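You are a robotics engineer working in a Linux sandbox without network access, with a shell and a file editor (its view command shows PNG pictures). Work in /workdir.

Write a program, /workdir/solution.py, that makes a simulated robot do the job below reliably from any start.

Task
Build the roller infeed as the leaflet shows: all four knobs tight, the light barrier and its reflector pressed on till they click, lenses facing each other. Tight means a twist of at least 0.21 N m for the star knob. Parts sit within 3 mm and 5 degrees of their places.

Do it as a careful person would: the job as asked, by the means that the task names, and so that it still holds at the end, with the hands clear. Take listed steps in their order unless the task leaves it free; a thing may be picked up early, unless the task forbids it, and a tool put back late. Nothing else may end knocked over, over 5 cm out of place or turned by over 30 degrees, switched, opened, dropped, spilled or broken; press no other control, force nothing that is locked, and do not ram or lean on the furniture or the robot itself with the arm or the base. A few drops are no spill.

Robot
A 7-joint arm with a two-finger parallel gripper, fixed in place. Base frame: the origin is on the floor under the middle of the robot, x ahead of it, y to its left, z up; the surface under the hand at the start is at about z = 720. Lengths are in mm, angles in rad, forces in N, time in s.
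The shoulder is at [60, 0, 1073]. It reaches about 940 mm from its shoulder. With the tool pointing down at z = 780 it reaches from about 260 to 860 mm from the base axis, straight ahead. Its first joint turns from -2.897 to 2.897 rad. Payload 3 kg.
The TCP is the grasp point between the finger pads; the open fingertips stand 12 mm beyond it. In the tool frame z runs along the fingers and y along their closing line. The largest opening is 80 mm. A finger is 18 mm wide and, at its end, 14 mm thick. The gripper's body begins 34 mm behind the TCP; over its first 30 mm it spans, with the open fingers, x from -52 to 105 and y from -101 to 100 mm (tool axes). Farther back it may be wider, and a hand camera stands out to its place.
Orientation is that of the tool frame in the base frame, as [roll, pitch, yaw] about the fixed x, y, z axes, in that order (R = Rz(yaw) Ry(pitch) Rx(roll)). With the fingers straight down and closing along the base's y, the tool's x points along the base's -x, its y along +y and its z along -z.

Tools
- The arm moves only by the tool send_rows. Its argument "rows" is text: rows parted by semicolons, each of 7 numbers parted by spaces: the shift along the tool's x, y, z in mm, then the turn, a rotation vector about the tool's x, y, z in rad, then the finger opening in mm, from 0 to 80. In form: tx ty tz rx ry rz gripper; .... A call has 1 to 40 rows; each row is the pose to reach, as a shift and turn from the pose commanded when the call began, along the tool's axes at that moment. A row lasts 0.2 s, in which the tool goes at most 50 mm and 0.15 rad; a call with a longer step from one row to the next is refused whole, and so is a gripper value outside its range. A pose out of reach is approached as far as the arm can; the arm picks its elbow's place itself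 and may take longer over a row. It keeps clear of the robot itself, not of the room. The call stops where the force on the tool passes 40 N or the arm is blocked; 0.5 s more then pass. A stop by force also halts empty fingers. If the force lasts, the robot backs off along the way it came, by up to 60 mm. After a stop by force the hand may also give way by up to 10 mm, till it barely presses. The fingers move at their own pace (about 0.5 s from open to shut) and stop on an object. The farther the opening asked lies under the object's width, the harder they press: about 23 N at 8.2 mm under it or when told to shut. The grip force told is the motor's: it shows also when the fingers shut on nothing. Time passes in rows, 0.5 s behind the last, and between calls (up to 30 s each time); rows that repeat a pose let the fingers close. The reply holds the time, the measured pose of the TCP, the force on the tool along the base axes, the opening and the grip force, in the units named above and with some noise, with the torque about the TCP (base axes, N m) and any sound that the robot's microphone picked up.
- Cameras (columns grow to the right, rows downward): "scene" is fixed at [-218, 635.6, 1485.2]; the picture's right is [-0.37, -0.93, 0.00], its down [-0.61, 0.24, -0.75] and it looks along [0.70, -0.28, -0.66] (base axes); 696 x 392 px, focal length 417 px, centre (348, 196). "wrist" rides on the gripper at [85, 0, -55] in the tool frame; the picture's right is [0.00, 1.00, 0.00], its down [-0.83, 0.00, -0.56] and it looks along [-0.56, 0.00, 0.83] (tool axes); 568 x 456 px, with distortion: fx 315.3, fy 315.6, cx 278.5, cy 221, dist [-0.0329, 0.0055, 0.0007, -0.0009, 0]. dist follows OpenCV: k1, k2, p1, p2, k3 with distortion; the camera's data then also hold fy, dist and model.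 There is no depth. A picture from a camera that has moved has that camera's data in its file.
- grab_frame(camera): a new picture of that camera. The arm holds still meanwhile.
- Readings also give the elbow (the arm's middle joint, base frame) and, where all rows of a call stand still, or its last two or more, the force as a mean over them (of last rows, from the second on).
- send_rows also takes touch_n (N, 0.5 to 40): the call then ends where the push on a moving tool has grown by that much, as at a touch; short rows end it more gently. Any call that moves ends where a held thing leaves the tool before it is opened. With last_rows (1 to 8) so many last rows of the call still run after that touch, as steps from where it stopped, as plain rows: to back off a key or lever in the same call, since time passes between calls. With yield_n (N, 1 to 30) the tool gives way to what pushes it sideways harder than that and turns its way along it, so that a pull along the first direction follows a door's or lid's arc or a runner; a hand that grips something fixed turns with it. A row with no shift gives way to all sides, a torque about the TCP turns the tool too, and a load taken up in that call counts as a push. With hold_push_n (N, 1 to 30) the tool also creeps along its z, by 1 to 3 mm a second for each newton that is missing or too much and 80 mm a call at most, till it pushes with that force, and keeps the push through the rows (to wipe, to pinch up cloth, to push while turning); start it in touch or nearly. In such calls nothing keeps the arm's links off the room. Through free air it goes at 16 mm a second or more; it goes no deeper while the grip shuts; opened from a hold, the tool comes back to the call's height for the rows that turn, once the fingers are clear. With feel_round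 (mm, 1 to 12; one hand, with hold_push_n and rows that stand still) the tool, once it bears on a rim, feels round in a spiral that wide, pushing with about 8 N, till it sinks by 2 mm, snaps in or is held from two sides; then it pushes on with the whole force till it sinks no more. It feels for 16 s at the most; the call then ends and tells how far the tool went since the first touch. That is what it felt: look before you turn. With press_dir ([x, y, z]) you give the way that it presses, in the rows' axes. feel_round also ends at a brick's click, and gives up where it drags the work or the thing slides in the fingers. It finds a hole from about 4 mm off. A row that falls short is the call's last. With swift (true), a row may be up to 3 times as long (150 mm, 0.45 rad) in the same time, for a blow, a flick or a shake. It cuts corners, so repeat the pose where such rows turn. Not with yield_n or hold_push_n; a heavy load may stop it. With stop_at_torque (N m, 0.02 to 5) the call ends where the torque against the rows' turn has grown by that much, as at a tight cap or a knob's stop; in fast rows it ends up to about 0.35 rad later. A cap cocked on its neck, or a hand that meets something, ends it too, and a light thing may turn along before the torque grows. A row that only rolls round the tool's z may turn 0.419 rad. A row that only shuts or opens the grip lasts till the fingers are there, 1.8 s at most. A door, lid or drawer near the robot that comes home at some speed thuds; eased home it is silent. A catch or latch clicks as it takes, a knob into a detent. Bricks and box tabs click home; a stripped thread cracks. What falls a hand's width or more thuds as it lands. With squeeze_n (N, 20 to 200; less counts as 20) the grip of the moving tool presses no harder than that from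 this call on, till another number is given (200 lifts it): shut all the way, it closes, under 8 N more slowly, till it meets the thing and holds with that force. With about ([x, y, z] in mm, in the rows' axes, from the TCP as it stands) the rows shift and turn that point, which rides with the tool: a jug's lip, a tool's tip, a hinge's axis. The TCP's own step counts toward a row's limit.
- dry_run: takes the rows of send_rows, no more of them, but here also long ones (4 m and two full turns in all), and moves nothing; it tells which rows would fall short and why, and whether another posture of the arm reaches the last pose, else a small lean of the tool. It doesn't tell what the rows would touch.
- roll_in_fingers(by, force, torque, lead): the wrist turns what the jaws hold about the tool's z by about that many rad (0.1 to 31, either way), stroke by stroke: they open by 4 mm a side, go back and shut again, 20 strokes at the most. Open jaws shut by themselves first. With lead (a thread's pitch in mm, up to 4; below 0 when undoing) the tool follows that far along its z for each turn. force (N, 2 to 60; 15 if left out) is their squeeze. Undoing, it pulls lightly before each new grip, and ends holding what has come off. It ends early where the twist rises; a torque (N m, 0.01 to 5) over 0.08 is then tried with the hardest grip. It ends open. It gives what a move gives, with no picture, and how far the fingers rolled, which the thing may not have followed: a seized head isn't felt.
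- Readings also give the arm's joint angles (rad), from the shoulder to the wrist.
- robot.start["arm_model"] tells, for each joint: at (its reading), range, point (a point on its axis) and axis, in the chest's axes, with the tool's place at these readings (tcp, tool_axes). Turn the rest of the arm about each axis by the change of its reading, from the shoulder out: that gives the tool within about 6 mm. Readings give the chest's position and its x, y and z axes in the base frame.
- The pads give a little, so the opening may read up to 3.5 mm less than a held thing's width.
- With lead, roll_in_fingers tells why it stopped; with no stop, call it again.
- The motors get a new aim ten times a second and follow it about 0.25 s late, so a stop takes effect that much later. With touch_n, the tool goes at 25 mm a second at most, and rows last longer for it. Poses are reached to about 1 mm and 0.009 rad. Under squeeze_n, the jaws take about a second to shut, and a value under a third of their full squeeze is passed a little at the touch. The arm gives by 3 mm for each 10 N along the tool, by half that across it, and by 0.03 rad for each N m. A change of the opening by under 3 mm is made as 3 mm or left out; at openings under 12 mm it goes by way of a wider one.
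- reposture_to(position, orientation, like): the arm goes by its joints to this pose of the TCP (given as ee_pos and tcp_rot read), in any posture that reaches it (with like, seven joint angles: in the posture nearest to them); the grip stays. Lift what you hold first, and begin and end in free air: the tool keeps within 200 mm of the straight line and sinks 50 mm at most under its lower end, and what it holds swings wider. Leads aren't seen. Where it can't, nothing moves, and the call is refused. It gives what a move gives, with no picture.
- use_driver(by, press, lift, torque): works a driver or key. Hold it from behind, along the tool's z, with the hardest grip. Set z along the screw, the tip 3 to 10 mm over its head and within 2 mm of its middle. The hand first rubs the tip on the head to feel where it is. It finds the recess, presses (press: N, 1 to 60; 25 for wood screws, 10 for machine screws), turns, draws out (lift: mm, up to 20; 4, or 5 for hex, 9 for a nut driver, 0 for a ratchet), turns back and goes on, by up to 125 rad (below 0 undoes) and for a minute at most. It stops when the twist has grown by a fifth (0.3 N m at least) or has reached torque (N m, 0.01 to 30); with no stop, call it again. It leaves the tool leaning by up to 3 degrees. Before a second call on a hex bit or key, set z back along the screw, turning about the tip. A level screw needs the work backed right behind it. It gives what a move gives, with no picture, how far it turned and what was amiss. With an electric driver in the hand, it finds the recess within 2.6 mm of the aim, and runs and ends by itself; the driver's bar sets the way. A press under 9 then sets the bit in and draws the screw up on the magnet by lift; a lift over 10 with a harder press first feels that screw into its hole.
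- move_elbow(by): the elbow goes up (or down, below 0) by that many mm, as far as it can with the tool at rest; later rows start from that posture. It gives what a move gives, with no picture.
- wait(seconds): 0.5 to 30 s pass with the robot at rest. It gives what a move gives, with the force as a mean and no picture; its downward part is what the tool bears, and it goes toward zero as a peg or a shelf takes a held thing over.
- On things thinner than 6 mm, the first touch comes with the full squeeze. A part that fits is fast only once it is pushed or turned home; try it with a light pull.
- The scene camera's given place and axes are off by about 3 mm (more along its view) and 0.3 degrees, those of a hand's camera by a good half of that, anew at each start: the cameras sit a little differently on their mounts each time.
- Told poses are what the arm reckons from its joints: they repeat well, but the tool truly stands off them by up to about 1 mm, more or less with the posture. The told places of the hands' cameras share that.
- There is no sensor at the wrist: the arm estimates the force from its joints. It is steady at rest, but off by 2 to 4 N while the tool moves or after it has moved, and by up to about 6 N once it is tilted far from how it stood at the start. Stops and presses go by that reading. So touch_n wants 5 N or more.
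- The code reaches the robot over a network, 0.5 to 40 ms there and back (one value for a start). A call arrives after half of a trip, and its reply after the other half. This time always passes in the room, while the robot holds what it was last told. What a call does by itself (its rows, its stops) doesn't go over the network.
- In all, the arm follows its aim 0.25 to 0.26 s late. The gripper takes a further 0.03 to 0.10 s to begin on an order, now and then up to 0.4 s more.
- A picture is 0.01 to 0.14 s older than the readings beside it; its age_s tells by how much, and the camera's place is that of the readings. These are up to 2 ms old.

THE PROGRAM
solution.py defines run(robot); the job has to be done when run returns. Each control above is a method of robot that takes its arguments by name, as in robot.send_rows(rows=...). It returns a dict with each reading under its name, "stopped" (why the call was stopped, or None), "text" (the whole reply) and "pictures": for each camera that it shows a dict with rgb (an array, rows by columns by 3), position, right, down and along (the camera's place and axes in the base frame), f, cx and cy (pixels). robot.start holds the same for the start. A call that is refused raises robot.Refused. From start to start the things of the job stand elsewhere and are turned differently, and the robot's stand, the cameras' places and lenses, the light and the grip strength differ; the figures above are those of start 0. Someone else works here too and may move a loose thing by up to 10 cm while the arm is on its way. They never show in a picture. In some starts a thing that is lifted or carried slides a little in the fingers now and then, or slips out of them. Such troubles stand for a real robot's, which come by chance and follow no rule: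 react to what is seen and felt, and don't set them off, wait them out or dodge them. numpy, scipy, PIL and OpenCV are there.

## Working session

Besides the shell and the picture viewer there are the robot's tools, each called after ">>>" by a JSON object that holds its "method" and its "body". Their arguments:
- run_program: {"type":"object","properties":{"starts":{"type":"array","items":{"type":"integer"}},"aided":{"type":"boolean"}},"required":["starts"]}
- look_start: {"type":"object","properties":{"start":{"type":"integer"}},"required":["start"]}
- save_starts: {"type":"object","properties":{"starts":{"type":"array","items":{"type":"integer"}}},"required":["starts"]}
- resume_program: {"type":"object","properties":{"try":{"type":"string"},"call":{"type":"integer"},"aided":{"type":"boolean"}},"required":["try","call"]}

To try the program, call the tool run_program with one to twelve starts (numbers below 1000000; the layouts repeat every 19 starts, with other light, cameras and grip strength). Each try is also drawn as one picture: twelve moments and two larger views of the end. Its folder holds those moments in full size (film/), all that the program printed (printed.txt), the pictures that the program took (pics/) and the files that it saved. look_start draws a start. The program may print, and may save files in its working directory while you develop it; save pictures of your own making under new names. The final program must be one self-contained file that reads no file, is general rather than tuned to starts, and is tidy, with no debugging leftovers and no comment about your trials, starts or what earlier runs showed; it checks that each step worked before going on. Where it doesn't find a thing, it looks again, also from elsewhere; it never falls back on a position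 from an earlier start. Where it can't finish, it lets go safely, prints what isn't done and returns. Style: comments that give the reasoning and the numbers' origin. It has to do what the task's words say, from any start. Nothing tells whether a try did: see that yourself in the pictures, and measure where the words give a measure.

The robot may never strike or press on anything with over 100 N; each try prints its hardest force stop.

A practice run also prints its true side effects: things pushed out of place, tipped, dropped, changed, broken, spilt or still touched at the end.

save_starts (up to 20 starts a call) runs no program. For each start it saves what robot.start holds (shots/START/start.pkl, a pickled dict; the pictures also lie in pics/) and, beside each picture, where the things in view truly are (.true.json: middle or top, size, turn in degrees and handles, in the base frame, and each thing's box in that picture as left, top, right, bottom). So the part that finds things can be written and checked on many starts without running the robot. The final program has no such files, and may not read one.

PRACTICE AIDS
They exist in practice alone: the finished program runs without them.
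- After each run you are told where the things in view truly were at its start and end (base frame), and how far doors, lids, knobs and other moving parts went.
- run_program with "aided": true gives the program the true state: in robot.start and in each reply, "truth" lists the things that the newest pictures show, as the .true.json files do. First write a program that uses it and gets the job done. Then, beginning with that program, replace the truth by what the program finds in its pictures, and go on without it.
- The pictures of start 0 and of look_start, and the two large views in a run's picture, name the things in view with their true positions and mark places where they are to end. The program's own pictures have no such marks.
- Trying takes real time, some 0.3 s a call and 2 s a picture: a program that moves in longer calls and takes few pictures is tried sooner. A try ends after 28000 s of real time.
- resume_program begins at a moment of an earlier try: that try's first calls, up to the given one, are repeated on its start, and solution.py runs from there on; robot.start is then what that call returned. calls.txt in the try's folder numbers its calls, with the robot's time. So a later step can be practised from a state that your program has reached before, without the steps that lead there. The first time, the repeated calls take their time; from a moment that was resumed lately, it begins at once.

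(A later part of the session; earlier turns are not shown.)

```bash
cd /workdir && cat src/50_bench.py
```

```text
# ---------------------------------------------------------------------------
# The bench: what is known to be where, and the looks that find it out.
# ---------------------------------------------------------------------------

class Part:
    """A part that isn't yet counted as mounted. `fast` once it is felt to be tight or clicked home."""

    def __init__(self, kind, T):
        self.kind, self.pose, self.fast = kind, kind.snapped(T)[0], False
        self.doubts = 0  # the looks that failed to bear its pose out

    @property
    def middle(self):
        return apply(self.pose, self.kind.shape.middle)


class Bench:
    def __init__(self, robot):
        self.robot, self.arm, self.camera = robot, Arm(robot), Camera()
        self.frame = None
        self.loose, self.mounted = [], []  # parts; seats
        self.fixed = np.full(GRID_SIZE, TALLEST, np.float32)  # nothing is free before it is seen
        self.spots = None  # places 30 mm apart with bare bench all round

    def things(self, but=None):
        """(shape, pose) of all that is known, the frame first, but for one part."""
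        if self.frame is None:
            return []
        return [(FRAME, self.frame), *((s.kind.shape, self.frame @ s.pose) for s in self.mounted),
                *((p.kind.shape, p.pose) for p in self.loose if p is not but)]

    def near(self, point, radius=np.inf):
        """The loose parts within that radius of a point, the nearest first."""
        ranked = sorted(self.loose, key=lambda part: np.linalg.norm(part.middle - point))
        return [part for part in ranked if np.linalg.norm(part.middle - point) < radius]

    def relief(self, but=None, margin=MARGINS[0]):
        return Relief(self.fixed, self.things(but), self.arm.linkage, margin)

    def travel(self, goal, part=None, hold=None):
        """Goes to a pose over all that is in the way, perhaps carrying a part."""
        arm, relief = self.arm, self.relief(part)
        load = np.zeros((0, 3)) if part is None else carried(part.kind, hold)

        def rows_to(end):
            way = relief.way(arm.aim, end, max(arm.gap, arm.opening), load)
            return [*divided(way, 20 if part else 40, 0.12), end]

        if not arm.reaches(rows := rows_to(goal)):
            arm.follow(rows_to(aloft(radial(goal[:3, 3]))))
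            arm.straighten(0.1)
            if not arm.reaches(rows := rows_to(goal)):
                raise Setback("the arm doesn't reach along that way")
        arm.follow(rows)

    def look(self):
        arm = self.arm
        picture = self.robot.grab_frame(camera="wrist")["pictures"]["wrist"]
        return View(picture, self.camera, arm.tool, [(fingers(round(arm.gap), 2), arm.tool)])

    def look_at(self, point, distance, pitch, heading=None):
        """A view of a point, as nearly as there is room from this distance, slant and heading."""
        arm, relief = self.arm, self.relief()
        heading = radial(point) if heading is None else heading
        changes = itertools.product(np.arange(-6, 6) * HALF / 6, (0, 0.2, -0.2, 0.4, -0.4, 0.6), (1, 1.25, 1.6, 2))
        for swing, tip, factor in sorted(changes, key=lambda c: abs(c[0]) + 2 * abs(c[1]) + 2 * c[2]):
            axes = down(heading + swing, pitch + tip - angle_between(arm.camera[:3, 2], Z))
            camera = axes @ arm.camera
            tool = shift(*(point - factor * distance * camera[:3, 2] - camera[:3, 3])) @ axes
            room = min(relief.finger_room(tool, gap, 2) for gap in (0, 28, 54, 80))  # the jaws open there
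            if room > 20 and relief.body_room(tool) > 15 and relief.admits(tool):
                self.travel(tool)
                arm.straighten(0.3)
                if arm.opening < 80:
                    arm.set_jaws(80)
                return self.look()
        raise Setback("no room to look from")

    def find_frame(self):
        """Finds the frame roughly. The arm may hide it from the scene camera, so it steps aside."""
        for way in (None, 0.0, -1.2, 1.2, -0.6, 0.6):
            if way is not None:
                self.travel(aloft(way))
            view = View(self.robot.grab_frame(camera="scene")["pictures"]["scene"], Camera())
            view.camera.learn_tint([view])
            if found := locate_frame([view], (shift(300, 0, TABLE), (1300, 1900, 56)), 7):
                self.frame = found.pose
                return
        raise Setback("the frame isn't to be seen")

    def facing(self):
        """The frame's place on the bench, with y away from the robot."""
        T = level(self.frame)
        return T if T[:3, 1] @ (T[:3, 3] - SHOULDER) > 0 else T @ turn(HALF * Z)

    def survey(self):
        """Views of the bench round the frame: a far row, which shows the leaflets, and a near one."""
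        T = self.facing()
        columns = np.linspace(-400, 400, 5) * (1 if apply(inverse(T), self.arm.tool[:3, 3])[0] < 0 else -1)
        for x, y, distance, pitch in [*((x, 150, 480, 0.55) for x in columns),
                                      *((x, -140, 410, 0.15) for x in columns[::-1])]:
            yield self.look_at(apply(T, [x, y, 0]), distance, pitch)

    def beside(self, view):
        """A second view for stereo. The step slants, as stereo is blind to lines along it and print runs level."""
        self.arm.line(shift(*view.told[:3, :3] @ [24, -20, 0]) @ self.arm.aim, 40)
        return self.look()

    def map_fixed(self, pairs):
        """Maps all that isn't a known thing, and where the bench is bare."""
        views, known = [left for left, _ in pairs], self.things()
        points = np.vstack([stereo(left, right, known) for left, right in pairs])
        points = points[points[:, 2] > TABLE + 15]
        points = points[bench_behind(views, points, known, 3) == 0]
        floor = np.c_[GRID.reshape(-1, 2), np.full(GRID[..., 0].size, TABLE)]
        bare = (bench_behind(views, floor, known) > 1).reshape(GRID_SIZE)
        leaflets, ashore = leaflet_heights(points, bare), inland(bare) > 120
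        near = grown(leaflets, 60) > 0
        self.fixed = np.where(near, leaflets, clutter_heights(points[~near[cells(points)]], bare))
        for part in self.loose:
            if part.kind is ROLLER and part.middle[2] > TABLE + 18:
                # The board shows only in its rollers. It has six bays 50 mm apart, with ribs 10.5 mm high.
                across, along = np.abs(apply(inverse(part.pose), floor)[:, :2]).T.reshape(2, *GRID_SIZE)
                self.fixed = np.maximum(self.fixed, np.float32(10.5) * ((across < 38) & (along < 70)))
                bare &= (across > 135) | (along > 85)
        # A part that is dropped scatters by some 10 cm, so none is set down nearer to the bench's edge.
        self.spots = GRID[::15, ::15][((grown(np.uint8(~bare), 26) == 0) & ashore)[::15, ::15]]

    def explore(self):
        """Finds the frame, calibrates the wrist camera on it, and finds the parts."""
        self.find_frame()
        pairs = [(view, self.beside(view)) for view in self.survey()]
        views = [left for left, _ in pairs]
        self.camera.learn_tint(views)
        found = locate_frame(views, (self.facing(), (700, 600, 55)), 5)
        if not found:
            raise Setback("the frame isn't where the scene camera showed it")
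        self.frame = level(found.pose)
        self.map_fixed(pairs)
        middle = self.facing()[:3, 3]
        around = [self.look_at(middle, 260, 0.55, radial(middle) + swing) for swing in (-1.57, 0, 1.57, 3.0)]
        self.frame = calibrate(views, around, self.camera, self.frame)
        self.find_missing(views, self.whole())
        self.map_fixed(pairs)

    def whole(self):
        """The region in which the kit is laid out, with 10 cm to spare."""
        return self.facing() @ shift(40, -30), (1150, 720, 72)

    def missing(self, kind):
        return kind.count - sum(thing.kind is kind for thing in [*self.loose, *self.mounted])

    def find_missing(self, views, region, anyhow=False):
        """Adds the missing parts that these views show. Returns whether all are known now."""
        for kind in filter(self.missing, KINDS):
            self.loose += [Part(kind, found.pose)
                           for found in locate(views, kind, region, self.things(), self.missing(kind), anyhow)]
        return not any(map(self.missing, KINDS))

    def bears(self, shape, T, others):
        """Whether a shape at T rests on something, rather than sinking into the bench or hanging in the air."""
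        points = apply(T, shape.skin(6))
        return points[:, 2].min() > TABLE - 2 and (
            Relief.room(self.fixed, points) < 3
            or any(other.distance(apply(inverse(U), points)).min() < 4 for other, U in others))

    def confirm(self, part, views):
        """Refits a part to new views. Returns whether the last of them shows it there.

        One view tells depth poorly. So the freer a fit is, the more it must gain to be taken, and
        one that isn't borne by anything comes last.
        """
        kind, shape, others = part.kind, part.kind.shape, self.things(part)

        def best(guesses, spread, handicap):
            fits = [fit(views, shape, T, spread, rounds=rounds, others=others) for T, rounds in guesses]
            return max(((f.share - handicap - 0.2 * (not self.bears(shape, f.pose, others)), f.pose) for f in fits),
                       key=lambda pair: pair[0])

        guesses = [(part.pose, WIDE), (part.pose, COARSE)]
        doubles = [] if kind.double is None else [part.pose @ kind.double]
        free = best(guesses + [(T, WIDE) for T in doubles], (8, 8, 4, 0.05, 0.05, 0.3), 0.09)
        guesses += [(T, WIDE) for U in (free[1], *doubles) for T in kind.snapped(U, 3)[:-1][:3]]
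        flat = best(guesses, (8, 8, 0.02, 0.0003, 0.0003, 0.3), 0.03)
        kept = best([(part.pose, FINE[1:])], (1, 1, 0.02, 0.0003, 0.0003, 0.03), 0)
        _, T = max(kept, flat, free, key=lambda pair: pair[0])
        if not credible(views[-1:], shape, agreement(views[-1:], shape, T, others), others):
            part.doubts += 1
            return False
        part.pose = T
        return True

    def assembly(self):
        """The frame with what is mounted on it. The knobs are left out, as they end at any turn."""
        return Assembly([(FRAME, np.eye(4)), *((s.kind.shape, s.pose) for s in self.mounted if s.kind is not KNOB)])

    def fit_frame(self, views, T, spread, rounds):
        others = [(shape, U) for shape, U in self.things()[1:len(self.mounted) + 1] if shape is KNOB.shape]
        others += [(part.kind.shape, part.pose) for part in self.loose]
        return fit(views, self.assembly(), T, spread, rounds=rounds, others=others)

    def frame_in(self, view):
        """The frame's pose as one close view shows it, which cancels the errors of arm and camera there."""
        found = self.fit_frame([view], self.frame, (1, 1, 0.5, 0.002, 0.002, 0.005), FINE)
        if found.share < 0.45:  # less than GOOD, as the mounted parts have some play
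            raise Setback("the frame isn't where it was")
        return found.pose

    def follow_frame(self, views):
        """Refits the frame if these views show enough of it, and searches round it if it has been pushed."""
        spread = (5, 5, 0.02, 0.0001, 0.0001, 0.04)
        fits = [self.fit_frame(views, self.frame, spread, WIDE)]
        if fits[0].share < GOOD and fits[0].tried > 150:
            fits += [self.fit_frame(views, T, spread, WIDE) for T in pushed_poses(views, self.assembly(), self.frame)]
        found = max(fits, key=lambda f: f.share * (f.tried > 350))
        if found.tried > 350 and found.share > GOOD:
            self.frame = found.pose

    def check_frame(self, part, hold):
        """Looks for the frame from high up, with a part in the hand."""
        views = []
        for side in (-0.2, 0.2):
            self.travel(aloft(radial(self.frame[:3, 3]) + side), part, hold)
            views.append(self.look())
            views[-1].blinds.append((part.kind.shape, self.arm.tool @ inverse(hold.pose)))
        self.follow_frame(views)

    def review(self, views):
        """Refits the frame. Forgets the parts that these views ought to show but don't, or that are in doubt."""
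        self.follow_frame(views)
        for part in list(self.loose):
            bulk, others = apply(part.pose, part.kind.shape.probes[0]), self.things(part)
            shown = {view: (view.within(view.project(bulk), 10) & ~view.hidden(bulk, others)).mean() for view in views}
            showing = sorted((view for view in views if shown[view] > 0.6), key=shown.get)
            if part.doubts > 1 or showing and not self.confirm(part, showing):
                self.loose.remove(part)

    def search(self, point):
        """Brings what is known up to date round a place where something went wrong; if need be, everywhere."""
        if self.search_round(point):
            return
        views = list(self.survey())
        self.review(views)
        if not self.find_missing(views, self.whole()):
            self.search_round(self.frame[:3, 3])

    def search_round(self, point):
        point = np.r_[point[:2], TABLE]
        views = [self.look_at(point + 30 * Z, 280, 0.5, radial(point) + swing) for swing in (-1.2, 0.4, 2.0)]
        self.review(views)
        return (self.find_missing(views, (shift(*point), (480, 480, 72)))
                or self.find_missing(views, (shift(*point), (420, 420, 120)), anyhow=True))

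    def read_marks(self, part, view):
        """Turns a sensor's pose so that its lens and socket are where they are seen."""
        kind, axes = part.kind, part.pose[:3, :3]
        doubts = [part.pose @ flip for flip in kind.alike]
        heading = bearing(axes[:, 2] if abs(axes[2, 2]) < 0.7 else axes[:, 1])
        against = np.zeros(len(doubts))
        for swing in (0, HALF, QUARTER, -QUARTER, None):
            against += [not marks_agree(view, kind, T, self.things(part)) for T in doubts]
            least, second = np.sort(against)[:2]
            if second > 2 * least or swing is None and second > least:
                part.pose = doubts[against.argmin()]
                return
            if swing is not None:
                view = self.look_at(part.middle, 170, 0.7, heading + swing)
        raise Setback("its lens and socket can't be told")
```

```bash
cd /workdir && cat src/60_job.py
```

```text
# ---------------------------------------------------------------------------
# The job.
# ---------------------------------------------------------------------------

TRIES = 16  # for one seat. A part needs up to three carries, and each slip as many again
IN_PLACE = 4.0  # mm. A part that isn't home stands at least 9 mm proud
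LOBE = HALF / 5  # the jaws fit a knob's star at every such turn
KNOB_GRIP = 42.0  # the TCP over a knob's seat: the fingertips then pass over the rail's flange
# Squeezed so, the jaws slide over the lobes at about 0.5 N m: twice the task's twist, and
# well under what the thread bears.
KNOB_SQUEEZE = 25


def seat_of(part):
    return next(seat for seat in SEATS if seat.kind is part.kind)


class Job:
    def __init__(self, robot):
        self.bench = Bench(robot)
        self.arm = self.bench.arm
        self.part = self.hold = None  # what the hand holds, and how
        self.misses = 0  # the setbacks with this hold
        self.focus = None  # where the work is going on
        self.blocked = []  # poses that the tool failed to get to

    def build(self):
        self.bench.explore()
        for seat in SEATS:
            self.fill(seat)

    def fill(self, seat):
        """Works on one seat till a picture shows its part in place, and it is fast where it should be."""
        bench, upset, self.blocked = self.bench, False, []
        for _ in range(TRIES):
            try:
                if upset:
                    self.recover()
                upset, part = False, self.occupant(seat)
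                if part and (part.fast or seat.kind in (ROLLER, STOP, RAIL)):
                    bench.loose.remove(part)
                    bench.mounted.append(seat)
                    return
                if part and seat.kind is KNOB:
                    self.screw(part, seat)
                else:
                    self.carry(seat)
            except (Setback, bench.robot.Refused) as why:
                print(f"{seat.kind.name}: {why}")
                upset = True
        raise Setback(f"no try with the {seat.kind.name} worked")

    def occupant(self, seat):
        """The part that sits in the seat, if any. A knob does once it stands on its stud."""
        T = self.bench.frame @ seat.pose
        for part in self.bench.loose:
            if part.kind is seat.kind and part is not self.part:
                off = inverse(T) @ part.pose
                if (np.hypot(*off[:2, 3]) < IN_PLACE and abs(off[2, 3]) < 9 and off[2, 2] > 0.99 if part.kind is KNOB
                        else part.kind.shape.apart(part.pose, T) < IN_PLACE):
                    return part
        return None

    def recover(self):
        """After a setback: keeps what the hand still holds, or else backs off and looks round."""
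        arm = self.arm
        if self.part and self.grips():
            self.misses += 1
            if self.misses == 2:
                self.bench.check_frame(self.part, self.hold)
            return
        if self.part:
            self.bench.loose.remove(self.part)
            self.part, self.focus = None, arm.tool[:3, 3]
        elif arm.opening == 0:
            arm.set_jaws(arm.gap + 10)
        arm.back_off(touch_n=15)
        self.bench.search(self.focus)

    def grips(self):
        """Whether the opening suits the held width; the pads give by up to 3.5 mm."""
        return max(1.2, self.hold.width - 4.5) < self.arm.gap < self.hold.width + 3

    # Choosing.

    def plan(self, parts, seat, least=0, spots=None):
        """(part, move) for the part that gets to the seat with the fewest stopovers, or None."""
        bench = self.bench
        spots = bench.spots if spots is None else spots
        for margin in MARGINS:
            planners = [Planner(seat.kind, bench.relief(part, margin), spots, bench.frame @ seat.pose, self.blocked)
                        for part in parts]
            for stops, (part, planner) in itertools.product(range(least, 4), zip(parts, planners)):
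                if move := planner.plan(part.pose, stops, self.hold if part is self.part else None):
                    return part, move
        return None

    def clearing(self, part, point):
        """The function that plans how a part gets out of the way round a point."""
        spots = self.bench.spots[np.linalg.norm(self.bench.spots - point[:2], axis=1) > 170]
        return lambda: self.plan([part], seat_of(part), 1, spots)

    def choose(self, seat):
        """The part to carry next, and the function that plans for it.

        A part that the seat's own part would wall in is cleared away first, and so is one that
        leaves the hand no room. One that has fallen on the frame goes before its like.
        """
        bench, place = self.bench, apply(self.bench.frame, seat.pose[:3, 3])
        for part in bench.near(place, 150):
            if part.kind is not seat.kind:
                bench.mounted.append(seat)
                walled_in = not self.plan([part], seat_of(part))
                bench.mounted.pop()
                if walled_in and self.clearing(part, place)():
                    return part, self.clearing(part, place)
        parts = [p for p in bench.near(place) if p.kind is seat.kind]
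        fallen = [p for p in parts if (np.abs(apply(inverse(bench.frame), p.middle)[:2]) < (155, 90)).all()]
        self.focus = parts[0].middle if parts else place
        if not parts:
            raise Setback("none is to be seen")
        if planned := self.plan(fallen, seat) or self.plan(parts, seat):
            return planned[0], lambda: self.plan([planned[0]], seat)
        for point in (parts[0].middle, place):
            for other in bench.near(point, 150):
                bench.loose.remove(other)
                hinders = other is not parts[0] and self.plan(parts[:1], seat)
                bench.loose.append(other)
                if hinders and self.clearing(other, point)():
                    return other, self.clearing(other, point)
        return parts[0], lambda: self.plan(parts[:1], seat)  # a closer look may show more room

    # Carrying.

    def carry(self, seat):
        """Takes a part one carry nearer to its seat."""
        if self.part is None:
            move = self.take(*self.choose(seat))
            if move is None:
                return
        else:
            self.part.pose = self.arm.tool @ inverse(self.hold.pose)
            own = seat if seat.kind is self.part.kind else seat_of(self.part)
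            planned = self.misses < 5 and self.plan([self.part], own, int(self.misses > 2 or own is not seat))
            if not planned:
                self.put_down()
                raise Setback("it had to be put down anyhow")
            move = planned[1]
        self.deliver(move, seat)

    def take(self, part, plan):
        """Looks at the part, plans, grips and lifts it. Returns the move, or None if the part holds fast."""
        bench, arm = self.bench, self.arm
        self.focus = part.middle
        planned = plan()
        heading = bearing((part.pose @ planned[1].hold.coming)[:3, 1]) - QUARTER if planned else None
        views = [bench.look_at(part.middle, 190, 0.55, heading)]
        if not bench.confirm(part, views):
            raise Setback("it isn't where it was")
        if part.kind in (REFLECTOR, BARRIER):
            bench.read_marks(part, views[0])
        planned = plan()
        if not planned:
            if not self.blocked:
                self.drag(part, plan)
            self.blocked.clear()
            raise Setback("the hand has no room to take it")
        move = planned[1]
        arm.opening = move.take
        self.blocked.append(part.pose @ move.hold.coming)  # till the hand has got there
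        tool = part.pose @ move.hold.coming
        back = bench.relief(margin=4).standoff(tool, move.take)
        bench.travel(tool @ shift(z=-back))
        if not bench.confirm(part, [*views, bench.look()]):
            raise Setback("it isn't where it was")
        tool = part.pose @ move.hold.coming
        if arm.follow([*divided([arm.aim, tool @ shift(z=8 - back), tool], 5, 0.1), tool], touch_n=8):
            arm.line(tool, 3, touch_n=8)  # the force reading drifts, so one touch may be false
        off = six_of(inverse(tool) @ arm.tool)
        if off[2] < -3:
            raise Setback("the hand met something on its way down")
        arm.set_jaws(0, squeeze_n=200)
        # The pads have centred the part and turned it flat to themselves.
        self.part, self.misses, part.doubts = part, 0, 0
        self.hold = move.hold._replace(pose=move.hold.pose @ nudge(off * [1, 0, 1, 0, 1, 0]))
        if not self.grips():
            self.part = None
            raise Setback("the jaws didn't close on it as they should")
        self.blocked.pop()
        return move if self.lift(14, move) else None

    def drag(self, part, plan):
        """Draws a part's top aside under the shut fingertips, toward where there is a plan for it.

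        That frees it from what it lies against, or tips a rail from its flange onto its base.
        """
        bench, arm, start = self.bench, self.arm, part.pose
        relief, skin = bench.relief(part, 0), apply(start, part.kind.shape.skin(3))
        top = skin[skin[:, 2] > skin[:, 2].max() - 1].mean(0)
        heading = bearing(start[:3, np.abs(start[2, :3]).argmin()])
        for way in [turn(Z * (heading + k * QUARTER))[:3, 0] for k in range(4)]:
            part.pose = shift(*30 * way) @ start
            if part.kind is RAIL and way @ start[:3, 2] < -0.9:
                part.pose = RAIL.snapped(turned_about(start, apply(start, [0, -16, 0]), QUARTER * np.cross(Z, way)))[0]
            helps = plan() and (part.kind is not ROLLER or abs(way @ start[:3, 1]) < 0.5)
            part.pose = start
            for side in (QUARTER, -QUARTER) if helps else ():
                tool = shift(*top + 12 * Z) @ down(bearing(way) + side)
                if relief.finger_room(tool, 0, -1) > 0 and relief.admits(tool):
                    arm.set_jaws(0)
                    bench.travel(shift(z=15) @ tool)
                    arm.line(tool, 2, touch_n=8)
                    arm.follow([*[arm.aim] * 5, *divided([arm.aim, shift(*28 * way) @ arm.aim], 2, 1)], hold_push_n=10)
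                    return arm.back_off()

    def lift(self, by, move):
        """Lifts the held part with a light pull. If it holds fast, lets go and returns False."""
        arm, height = self.arm, self.arm.tool[2, 3]
        if arm.line(shift(z=by) @ arm.aim, 5, touch_n=12) and arm.tool[2, 3] < height + 6:
            self.part.fast = self.part.kind in (REFLECTOR, BARRIER)
            self.release(self.arm.gap + 8, shift(z=height - arm.tool[2, 3]) @ arm.tool @ inverse(self.hold.pose))
            return False
        return True

    def release(self, opening, T):
        """Lets go of the part at T, backs off and checks that it stays there."""
        part, arm = self.part, self.arm
        part.pose, self.part, self.focus = T, None, T[:3, 3]
        arm.set_jaws(opening)
        arm.back_off(self.bench.relief(margin=4).standoff(arm.aim, opening))
        if not self.bench.confirm(part, [self.bench.look()]):
            raise Setback("it didn't stay as it was set down")

    def put_down(self):
        """Sets the held part down on open bench, however it sits in the fingers, and lets go."""
        bench, arm, part = self.bench, self.arm, self.part
        relief, load = bench.relief(part), carried(part.kind, self.hold)
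        height = max(load[:, 2].max(), 15)
        for spot, swing in itertools.product(relief.handiest(bench.spots, arm.aim[:3, 3]), np.arange(-2, 3)):
            tool = shift(*spot, TABLE + height) @ down(radial([*spot, 0]) + MID_HEADING + 0.7 * swing)
            footprint = apply(tool, np.r_[load, fingers(80).skin(6)])
            if not relief.roomy[cells(footprint)].any() and relief.admits(tool):
                bench.travel(shift(z=10) @ tool, part, self.hold)
                arm.line(shift(z=12 - height) @ tool, 3, touch_n=8)
                self.blocked.clear()
                return self.release(80, arm.tool @ inverse(self.hold.pose))
        raise Setback("no place to set it down")

    def see_hold(self, view):
        """Refits the part in the fingers, where it can only slide and turn flat on the pads.

        One view tells some of these moves poorly, so the hold stays nearly as it is unless another
        fits clearly better.
        """
        shape, tool, others = self.part.kind.shape, self.arm.tool, self.bench.things(self.part)
        T, ray = inverse(self.hold.pose), unit(self.part.middle - view.eye)
        across = unit(np.cross(tool[:3, 1], ray))
        sight = pose(self.part.middle, np.c_[across, np.cross(ray, across), ray])
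        found = kept = fit([view], shape, tool @ T, (1, 0.4, 0.1, 0.004, 0.004, 0.004), sight, WIDE, others)
        if kept.tried < 15:
            return
        slides = [turn(Y * angle) @ shift(z=z) for angle in (0, 0.2, -0.2, 0.4, -0.4) for z in (0, 6)]
        for slide, rounds in [(slides[0], WIDE), *((slide, COARSE) for slide in slides)]:
            slid = fit([view], shape, tool @ slide @ T, (2, 0.3, 2, 0.01, 0.1, 0.01), tool, rounds, others)
            slid = slid._replace(share=slid.share * min(1.25 * slid.tried / kept.tried, 1))
            if slid.share > max(found.share, kept.share + 0.1):
                found = slid
            if found.share > SURE:
                break
        if found.share < GOOD:
            raise Setback("how it sits in the fingers can't be told")
        self.part.pose = found.pose
        self.hold = self.hold._replace(pose=inverse(found.pose) @ tool)

    def line_up(self, move):
        """Brings the held part just over its goal. Returns the goal as the last picture shows it."""
        bench, arm, part = self.bench, self.arm, self.part
        rise, goal = part.kind.rise + 4 if move.seated else 8, move.goal
        most_lean = part.kind.lean if move.seated else MOST_LEAN + 0.05
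        relief = bench.relief(part, 0)
        self.blocked.append(goal @ self.hold.pose)  # till the hand has got there
        tool = goal @ self.hold.pose
        sag = apply(goal, part.kind.shape.corners)[:, 2].min() - apply(tool, carried(part.kind, self.hold))[:, 2].min()
        bench.travel(shift(z=rise + sag) @ tool, part, self.hold)
        self.blocked.pop()
        for _ in range(4 if self.hold.firm else 0):  # a part that droops comes level as it is set down
            view, part.pose = bench.look(), arm.tool @ inverse(self.hold.pose)
            self.see_hold(view)
            if move.seated:
                goal = bench.frame_in(view) @ inverse(bench.frame) @ move.goal
            tool = goal @ self.hold.pose
            if angle_between(tool[:3, 2], -Z) > most_lean or not relief.admits(tool):
                raise Setback("it has turned in the fingers")
            off = part.kind.shape.apart(part.pose, shift(z=rise) @ goal)
            if arm.line(shift(z=rise) @ tool, 8, touch_n=15):
                raise Setback("it met something on its way down")
            if off < 2:
                break
        return goal

    def over(self, goal):
        """How far the held part stands over its goal."""
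        return self.arm.tool[2, 3] - (goal @ self.hold.pose)[2, 3]

    def lower(self, goal, expected):
        """Lowers the held part till it touches, which should be about so far over its goal."""
        for _ in range(2):  # the force reading drifts, so one touch may be false
            self.arm.line(shift(z=-5) @ goal @ self.hold.pose, 2, touch_n=6)
            if self.over(goal) < expected + IN_PLACE:
                break

    def feel_in(self, force):
        """Feels round for the way in, and pushes the part down it. Returns whether it clicked."""
        arm = self.arm
        arm.follow([arm.aim] * 3, hold_push_n=force, feel_round=3, press_dir=(-arm.aim[2, :3]).tolist())
        return "snap" in arm.reply["text"].partition("heard")[2]

    def deliver(self, move, seat):
        """Sets the held part down, or into its seat."""
        part, kind = self.part, self.part.kind
        if move.seated and kind is KNOB:
            headings = self.free_turn(part, seat)
            heading = bearing((move.goal @ self.hold.pose)[:3, 1]) - QUARTER
            move = move._replace(goal=move.goal @ turn(Z * (headings[0] - heading)))
        goal = self.line_up(move)
        if not move.seated:
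            self.lower(goal, 1.5)
            home = self.over(goal) < 6
        elif kind is KNOB:
            self.lower(goal, 6.5)
            home = self.start_thread(goal, headings)
        elif kind in (REFLECTOR, BARRIER):
            self.lower(goal, 11)
            part.fast = home = self.feel_in(22) or self.feel_in(32)
        else:
            self.lower(goal, 0)
            if self.over(goal) > IN_PLACE:
                self.feel_in(10)
            home = self.over(goal) < IN_PLACE
        if home:
            T = self.arm.tool @ inverse(self.hold.pose)
            self.release(move.leave, T if move.seated and kind is KNOB else goal)
        elif self.lift(kind.rise, move):
            raise Setback("it didn't go home")

    # The knobs.

    def free_turn(self, knob, seat):
        """The longest clockwise run of headings, a quarter lobe apart, at which the hand has room on this knob."""
        place = apply(self.bench.frame @ seat.pose, KNOB_GRIP * Z)
        headings = radial(place) + MID_HEADING - LOBE / 4 * np.arange(-16, 17)
        for margin in MARGINS:
            relief = self.bench.relief(knob, margin)
            runs = itertools.groupby(headings, lambda heading: relief.admits(shift(*place) @ down(heading)))
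            run = max((list(run) for free, run in runs if free), key=len, default=[])
            if len(run) > 8:
                return run[max(len(run) - 25, 0) // 2:][:25]
        raise Setback("the hand has no room to turn it")

    def twist(self, axis, angle, **options):
        """Turns the hand clockwise about an upright axis through a point."""
        arm = self.arm
        return arm.follow([turned_about(arm.aim, axis, -Z * a) for a in spaced(0, angle, 0.14)[1:]], **options)

    def start_thread(self, goal, headings):
        """Gives the knob its first turn on the stud. Returns whether the thread has caught."""
        self.arm.set_jaws(0, squeeze_n=KNOB_SQUEEZE)
        self.twist(goal[:3, 3], headings[0] - headings[-1])
        return self.over(goal) < 9

    def see_star(self, knob, seat):
        """Refits a knob on its stud. Returns its height over its seat."""
        view, others, T = self.bench.look(), self.bench.things(knob), self.bench.frame @ seat.pose
        found = max((fit([view], KNOB.shape, T @ shift(z=z) @ turn(Z * k * 2 * LOBE / 3), (1, 1, 3, 0.01, 0.01, 0.3),
                         others=others) for z in (0, 5) for k in range(3)), key=lambda f: f.share)
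        if not credible([view], KNOB.shape, found, others):
            raise Setback("it isn't on its stud")
        knob.pose = found.pose
        return found.pose[2, 3] - T[2, 3]

    def screw(self, knob, seat):
        """Runs the knob down its stud, stroke by stroke, till a firm stroke leaves the star behind."""
        bench, arm = self.bench, self.arm
        headings, opening = self.free_turn(knob, seat), 46
        stroke = (len(headings) - 5) // 4 * LOBE
        place = apply(bench.frame @ seat.pose, KNOB_GRIP * Z)
        self.focus = place

        def start():
            return shift(*place) @ down(headings[0] - (headings[0] - bearing(knob.pose[:3, 1])) % LOBE)

        def turn_by(angle, **options):
            arm.follow([*divided(sweep(arm.aim, start(), 10, 0.1), 10, 0.14), start()])
            arm.set_jaws(0, squeeze_n=KNOB_SQUEEZE)
            stopped = self.twist(place, angle, **options)
            arm.set_jaws(opening)
            return stopped

        arm.opening = opening
        bench.travel(shift(z=25) @ start())
        height = self.see_star(knob, seat)
        arm.line(shift(z=25) @ start())
        if arm.line(start(), 5, touch_n=10):
            raise Setback("the hand met something on its way down")
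        for _ in range(8):
            for _ in range(int((max(height, 0) + 1) * 2 * np.pi / stroke) + 1):  # the pitch is 1 mm
                if turn_by(stroke, stop_at_torque=0.35):
                    break
            self.see_star(knob, seat)
            before = knob.pose
            turn_by(0.7)
            height = self.see_star(knob, seat)
            followed = (0.28 - turn_of(inverse(before) @ knob.pose)[2]) % (2 * LOBE) - 0.28
            if followed < 0.5 and height < 2:
                knob.fast = True
                arm.back_off()
                return
        raise Setback("it doesn't get tight")

    # Leaving.

    def leave(self):
        """Sets down what is still held, and takes the hand clear."""
        arm = self.arm
        with contextlib.suppress(Setback):
            if self.part and self.grips():
                self.put_down()
        if arm.opening == 0:  # it must be let go where it is: gently, on whatever lies below
            if self.part and self.grips():
                arm.line(shift(z=TABLE - arm.aim[2, 3]) @ arm.aim, 5, touch_n=6)
            arm.set_jaws(min(arm.gap + 10, 80))
            arm.back_off()
        self.bench.travel(aloft(radial(arm.aim[:3, 3])))


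def run(robot):
    job = Job(robot)
    for step in (job.build, job.leave):
        try:
            step()
        except (Setback, robot.Refused) as why:
            print(f"Stopped: {why}.")
    undone = [seat.kind.name for seat in SEATS[len(job.bench.mounted):]]
    print("Not mounted: " + ", ".join(undone) + "." if undone else "The roller infeed is built.")
```

```bash
cd /workdir && cat src/38_relief.py src/40_arm.py
```

```text
# ---------------------------------------------------------------------------
# What stands in the way: heights over the bench, on a grid in the base frame.
# ---------------------------------------------------------------------------

CELL = 2.0
GRID_CORNER, GRID_SIZE = np.array([-500.0, -1100.0]), (800, 1100)  # covers all that the arm reaches
GRID = GRID_CORNER + CELL * np.indices(GRID_SIZE, np.float32).transpose(1, 2, 0)
# The leaflets are tents of card. Stereo shows them leaning back by 31 degrees, 262 mm high.
LEAFLET_SLOPE, TALLEST = np.tan(np.radians(59)), 280.0


def cells(points):
    index = np.rint((points[..., :2] - GRID_CORNER) / CELL).astype(int).clip(0, np.array(GRID_SIZE) - 1)
    return index[..., 0], index[..., 1]


def grown(grid, by):
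    size = 2 * int(round(by / CELL)) + 1
    form = cv2.MORPH_ELLIPSE if size < 30 else cv2.MORPH_RECT  # wide ellipses are slow
    return cv2.dilate(grid, cv2.getStructuringElement(form, (size, size)))


def stereo(left, right, known):
    """Points on whatever has texture and isn't known, from two views side by side."""
    width, height = left.size
    focal, base = left.focal[0], right.eye - left.eye
    down = unit(np.cross(left.pose[:3, 2], base))
    u, v = np.meshgrid(np.arange(width), np.arange(height))
    rays = np.dstack([(u - width / 2) / focal, (v - height / 2) / focal, np.ones(u.shape)]) @ np.array(
        [unit(base), down, np.cross(unit(base), down)])
    greys, usable = [], []
    for view in (left, right):
        pixels = view.project(view.eye + 100 * rays)
        greys.append(sample(cv2.GaussianBlur(view.tones[..., 0], (0, 0), 0.7), pixels).astype(np.uint8))
        usable.append(view.within(pixels) & (sample(cv2.erode(view.clear(known), np.ones((11, 11))), pixels) > 0))
    matcher = cv2.StereoSGBM_create(0, 64, 7, P1=200, P2=1600, disp12MaxDiff=1, uniquenessRatio=15,
                                    speckleWindowSize=150, speckleRange=1, mode=cv2.STEREO_SGBM_MODE_HH)
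    padded = [cv2.copyMakeBorder(grey, 0, 0, 64, 0, cv2.BORDER_REPLICATE) for grey in greys]
    disparity = matcher.compute(*padded)[:, 64:] / 16
    textured = np.abs(cv2.Sobel(greys[0], cv2.CV_32F, 1, 0)) / 8 > 3  # grey levels a pixel: over the grain
    good = (disparity > 5) & textured & usable[0] & usable[1][v, (u - disparity).astype(int).clip(0, width - 1)]
    return left.eye + rays[good] * (focal * np.linalg.norm(base) / disparity[good])[:, None]


def bench_behind(views, points, known=(), inset=1):
    """For each point, in how many views the bench's colour, or a known thing, shows there."""
    count = np.zeros(len(points), int)
    for view in views:
        mask = (np.uint8(view.shade("bench") > 0.5) | view.outline(*known)) & view.clear()
        pixels = view.project(points)
        inside = view.within(pixels)
        if inside.any():
            count[inside] += sample(cv2.erode(mask, np.ones((2 * inset + 1,) * 2)), pixels[inside]) > 0
    return count


def leaflet_heights(points, bare):
    """Heights of the leaflets, of which stereo gives only the print.

    Each is the best vote for a foot line. It runs on till the bench shows bare, and what lies
    behind its ridge counts as just as high.
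    """
    heights = np.zeros(GRID_SIZE, np.float32)
    points = points[(points[:, 2] > TABLE + 60) & (points[:, 2] < TABLE + TALLEST)][::3]
    while len(points) > 100:
        back = (points[:, 2] - TABLE) / LEAFLET_SLOPE
        votes = []
        for angle in np.radians(np.arange(360)):
            way = np.array([np.cos(angle), np.sin(angle)])
            counts, edges = np.histogram(points[:, :2] @ way - back, 400, (0, 1600))
            counts = np.convolve(counts, [1, 2, 1], "same") / 2
            votes.append((counts.max(), edges[counts.argmax()] + 2, way))
        count, foot, way = max(votes, key=lambda vote: vote[0])
        if count < 100:
            break
        along = np.array([-way[1], way[0]])
        off, at = np.abs(points[:, :2] @ way - back - foot), points[:, :2] @ along
        line = np.median(at[off < 6]) + np.arange(-450, 451, CELL)
        open_bench = bare[cells(line[:, None] * along + (foot + 25) * way)]
        low = line[(line < line[225]) & open_bench].max(initial=line[0])
        high = line[(line > line[225]) & open_bench].min(initial=line[-1])
        ramp = ((GRID @ way - foot) * LEAFLET_SLOPE).clip(0, TALLEST)
        if high - low > 100 and points[off < 6, 2].std() > 25:  # not a sliver, nor a low heap
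            heights = np.maximum(heights, ramp * (np.abs(GRID @ along - (low + high) / 2) < (high - low) / 2))
        points = points[(off > 25) | (np.abs(at - (low + high) / 2) > (high - low) / 2 + 25) & (off > 6)]
    return heights.astype(np.float32)


def inland(bare):
    """For each cell, how far it lies within the rim of the bench top as seen."""
    _, labels, sizes, _ = cv2.connectedComponentsWithStats(np.uint8(bare))
    rim = cv2.convexHull(cv2.findNonZero(np.uint8(labels == 1 + sizes[1:, cv2.CC_STAT_AREA].argmax())))
    return CELL * cv2.distanceTransform(cv2.fillConvexPoly(np.zeros(GRID_SIZE, np.uint8), rim, 1), cv2.DIST_L2, 5)


def clutter_heights(points, bare):
    """Heights of the other things. A true surface gives several points in each 10 mm cube.

    Plain faces give no stereo: what covers the bench counts as high as the points near it, up to 50 mm.
    """
    points = points[(points[:, 2] > TABLE + 20) & (points[:, 2] < TABLE + TALLEST)]
    _, cube, count = np.unique(points // 10, axis=0, return_inverse=True, return_counts=True)
    points = points[count[cube] >= 6]
    heights = np.zeros(GRID_SIZE, np.float32)
    np.maximum.at(heights, cells(points), points[:, 2] - TABLE)
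    covered = cv2.morphologyEx(np.uint8(~bare & (inland(bare) > 24)), cv2.MORPH_OPEN, np.ones((7, 7)))
    heights *= grown(covered, 12)
    return np.maximum(heights, np.minimum(grown(heights, 100), 50) * covered)


# ---------------------------------------------------------------------------
# The hand and the arm.
# ---------------------------------------------------------------------------

@functools.cache
def fingers(gap, margin=0):
    """Both fingers in the tool's axes, fattened by a margin. They flare toward the body."""
    inner, outer, half = gap / 2 - margin / 2, gap / 2 + 14 + margin, 9.5 + margin
    side = np.array([(inner, 12.5), (outer, 12.5), (outer, -8), (outer + 12, -25), (outer + 12, -40),
                     (inner + 8, -40), (inner + 8, -22), (inner, -11)])
    return Shape("black", Prism(side, -half, half, "x"), Prism(side * [-1, 1], -half, half, "x"))


# The body, its plug, the camera on its bracket, and the arm's last link. The outer sizes are the
# task's; the rest is measured from the hand's outline in the scene camera.
BODY = Shape("metal", box(-22, 22, -101, 101, -60, -34), box(-32, 32, -101, 101, -100, -50),
             box(-52, -22, -17, 17, -84, -48),
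             Prism([(-84, 20), (-64, 20), (-64, 75), (-52, 97), (-72, 109), (-88, 90)], -26, 26, "y"),
             Prism(circle(55, facets=12), -260, -100))
LINK_RADIUS = 60.0  # of the wrist and the forearm
# Headings are counted from the radial direction. The last joint is at mid-range at this one.
MID_HEADING = 0.785
HOVER = 35.0  # the hand comes and goes along its z for this far
HALF_STEP = np.array([0.5, 0.5, 0.5, 0.0045, 0.0045, 0.0045])  # the task: poses are reached to 1 mm and 0.009 rad


def down(heading, lean=0.0):
    """The tool pointing down with its camera behind it, then leaned toward the heading."""
    return turn(Z * heading) @ turn(-Y * lean) @ pose(axes=np.diag([-1.0, 1, -1]))


def radial(point):
    return bearing(np.asarray(point)[:3] - SHOULDER)


def polar(T):
    """A tool pose as radius, bearing, height, tilt (two) and heading.

    Straight lines in these numbers go round the robot, and never through the last joint's stop.
    """
    way = radial(T[:3, 3])
    local = turn(-Z * way) @ pose(axes=T[:3, :3])
    tilt = unit(np.cross(-Z, local[:3, 2])) * angle_between(-Z, local[:3, 2])
    heading = wrap(bearing(-(turn(-tilt) @ local)[:3, 0]) - MID_HEADING) + MID_HEADING
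    return np.array([np.linalg.norm((T[:3, 3] - SHOULDER)[:2]), way, T[2, 3], *tilt[:2], heading])


def from_polar(numbers):
    radius, way, height, tilt_x, tilt_y, heading = numbers
    return (shift(*SHOULDER[:2], height) @ turn(Z * way) @ shift(radius) @ turn([tilt_x, tilt_y, 0])
            @ down(heading))


def aloft(way):
    """An easy pose at that bearing, higher than anything on the bench."""
    return from_polar([480, way, TABLE + 360, 0, 0, 0])


def sweep(start, goal, mm, rad):
    """Poses from start to goal, both included, about so far apart."""
    a, b = polar(start), polar(goal)
    step = b - a
    length = np.linalg.norm([step[0], step[1] * max(a[0], b[0]), step[2]])
    count = int(max(length / mm, (np.linalg.norm(step[3:]) + abs(step[1])) / rad)) + 1
    return [from_polar(numbers) for numbers in np.linspace(a, b, count + 1)]


def divided(poses, mm, rad):
    """The way through these poses in even rows of at most that length, without the first pose."""
    steps = [six_of(inverse(a) @ b) for a, b in zip(poses, poses[1:])]
    ends = np.cumsum([0, *(max(np.linalg.norm(s[:3]) / mm, np.linalg.norm(s[3:]) / rad, 1e-6) for s in steps)])
    rows = []
    for at in spaced(0, ends[-1], 1)[1:]:
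        k = min(np.searchsorted(ends, at), len(steps)) - 1
        rows.append(poses[k] @ nudge(steps[k] * (at - ends[k]) / (ends[k + 1] - ends[k])))
    return rows


class Linkage:
    """The arm's joints, to tell beforehand where a way leads them."""

    def __init__(self, start):
        model = start["arm_model"]
        chest = pose(start["chest position"], np.transpose(start["chest axes"]))
        self.points, self.axes = apply(chest, model["point"]), unit(model["axis"]) @ chest[:3, :3].T
        self.at, self.range = np.array(model["at"]), np.array(model["range"])
        self.range[3, 0] = 0.47  # the elbow is stretched here, as its links are cranked
        self.tool = chest @ pose(model["tcp"], Rotation.from_matrix(np.transpose(model["tool_axes"])).as_matrix())

    def place(self, joints):
        """The tool's pose, and a point on each joint's axis and its direction."""
        T, lines = np.eye(4), []
        turns = Rotation.from_rotvec(self.axes * (joints - self.at)[:, None]).as_matrix()
        for turned, point, axis in zip(turns, self.points, self.axes):
            lines.append((apply(T, point), T[:3, :3] @ axis))
            T = T @ pose(point - turned @ point, turned)
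        return T @ self.tool, *map(np.array, zip(*lines))

    def track(self, joints, poses, margin):
        """The joints at the last pose, or None if one comes within the margin of its limit.

        Like the robot, it takes the least change of the joints for each step.
        """
        low = np.minimum(self.range[:, 0] + margin, joints - 0.02)  # a joint that is past it may come back
        high = np.maximum(self.range[:, 1] - margin, joints + 0.02)
        for goal in [*poses, poses[-1], poses[-1]]:
            tool, points, axes = self.place(joints)
            J = np.c_[np.cross(axes, tool[:3, 3] - points) / 1000, axes].T
            miss = np.r_[(goal[:3, 3] - tool[:3, 3]) / 1000, turn_of(goal @ inverse(tool))]
            joints = joints + J.T @ np.linalg.solve(J @ J.T + 1e-5 * np.eye(6), miss)
            if (joints < low).any() or (joints > high).any():
                return None
        return joints if np.linalg.norm(miss) < 0.002 else None

    def posture(self, tool):
        """The joints for this pose with the elbow up, or None if the arm can't keep it with ease."""
        joints = np.array([radial(tool[:3, 3]), 0.4, 0, 1.9, 0, HALF - 2.3, -polar(tool)[5]])
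        return self.track(joints, sweep(self.place(joints)[0], tool, 60, 0.2), 0.15)

    def wrist(self, joints):
        """Middles of balls that cover the wrist, with its bulge to the left, and the forearm."""
        _, points, axes = self.place(joints)
        return np.r_[[points[5] + 65 * axes[5]], np.linspace(points[5], points[3], 6)]


class Arm:
    """Moves the robot through poses, and keeps its last readings."""

    def __init__(self, robot):
        self.robot, self.linkage = robot, Linkage(robot.start)
        self.note(robot.start)
        self.aim, self.opening = self.tool, 80.0
        self.camera = inverse(self.tool) @ told_pose(robot.start["pictures"]["wrist"])

    def note(self, reply):
        self.reply, self.gap, self.joints = reply, reply["finger_gap"], np.array(reply["joint angles"])
        self.tool = pose(reply["ee_pos"], Rotation.from_euler("xyz", reply["tcp_rot"]).as_matrix())

    def do(self, control, **arguments):
        """A control after which the robot aims at where it stands. Returns the reply's text."""
        self.note(control(**arguments))
        self.aim = self.tool
        return self.reply["text"]

    def follow(self, poses, **options):
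        """One row for each pose. Returns whether a touch or twist that was asked for ended them."""
        for first in range(0, len(poses), 40):
            batch = poses[first:first + 40]
            rows = ";".join(" ".join(f"{n:.4f}" for n in (*six_of(inverse(self.aim) @ T), self.opening))
                            for T in batch)
            text = self.do(self.robot.send_rows, rows=rows, **options)
            stopped = self.reply["stopped"] or ""
            if "left the tool" in stopped:
                raise Setback("the part slipped out of the fingers")
            if "asked" in stopped:
                return True
            if "hold_push_n" not in options:
                if stopped or "out of reach" in text:
                    raise Setback(stopped or "out of reach")
                # The robot's true aim lies within half a step of its resolution from where it stands.
                self.aim = self.tool @ nudge(six_of(inverse(self.tool) @ batch[-1]).clip(-HALF_STEP, HALF_STEP))
        return False

    def line(self, goal, mm=20, **options):
        """Straight to a pose. The last row is repeated, as the arm follows late."""
        return self.follow([*divided([self.aim, goal], mm, 0.13), goal], **options)

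    def set_jaws(self, opening, **options):
        self.opening = opening
        self.follow([self.aim] * 3, **options)

    def reaches(self, poses):
        return self.linkage.track(self.joints, poses, 0.04) is not None

    def back_off(self, by=HOVER, **options):
        """Draws the open hand back along its z, or straight up where the arm is too short for that."""
        back = self.aim @ shift(z=-by)
        self.line(back if self.reaches(divided([self.aim, back], 8, 1)) else shift(z=by) @ self.aim, 8, **options)

    def straighten(self, drift):
        """Undoes a drift of the elbow to one side of more than so many rad; the plans count on it being up."""
        joints = self.linkage.posture(self.aim)
        if joints is not None and np.abs(joints - self.joints).max() > drift:
            self.do(self.robot.reposture_to, position=self.aim[:3, 3].tolist(), like=joints.tolist(),
                    orientation=Rotation.from_matrix(self.aim[:3, :3]).as_euler("xyz").tolist())
```

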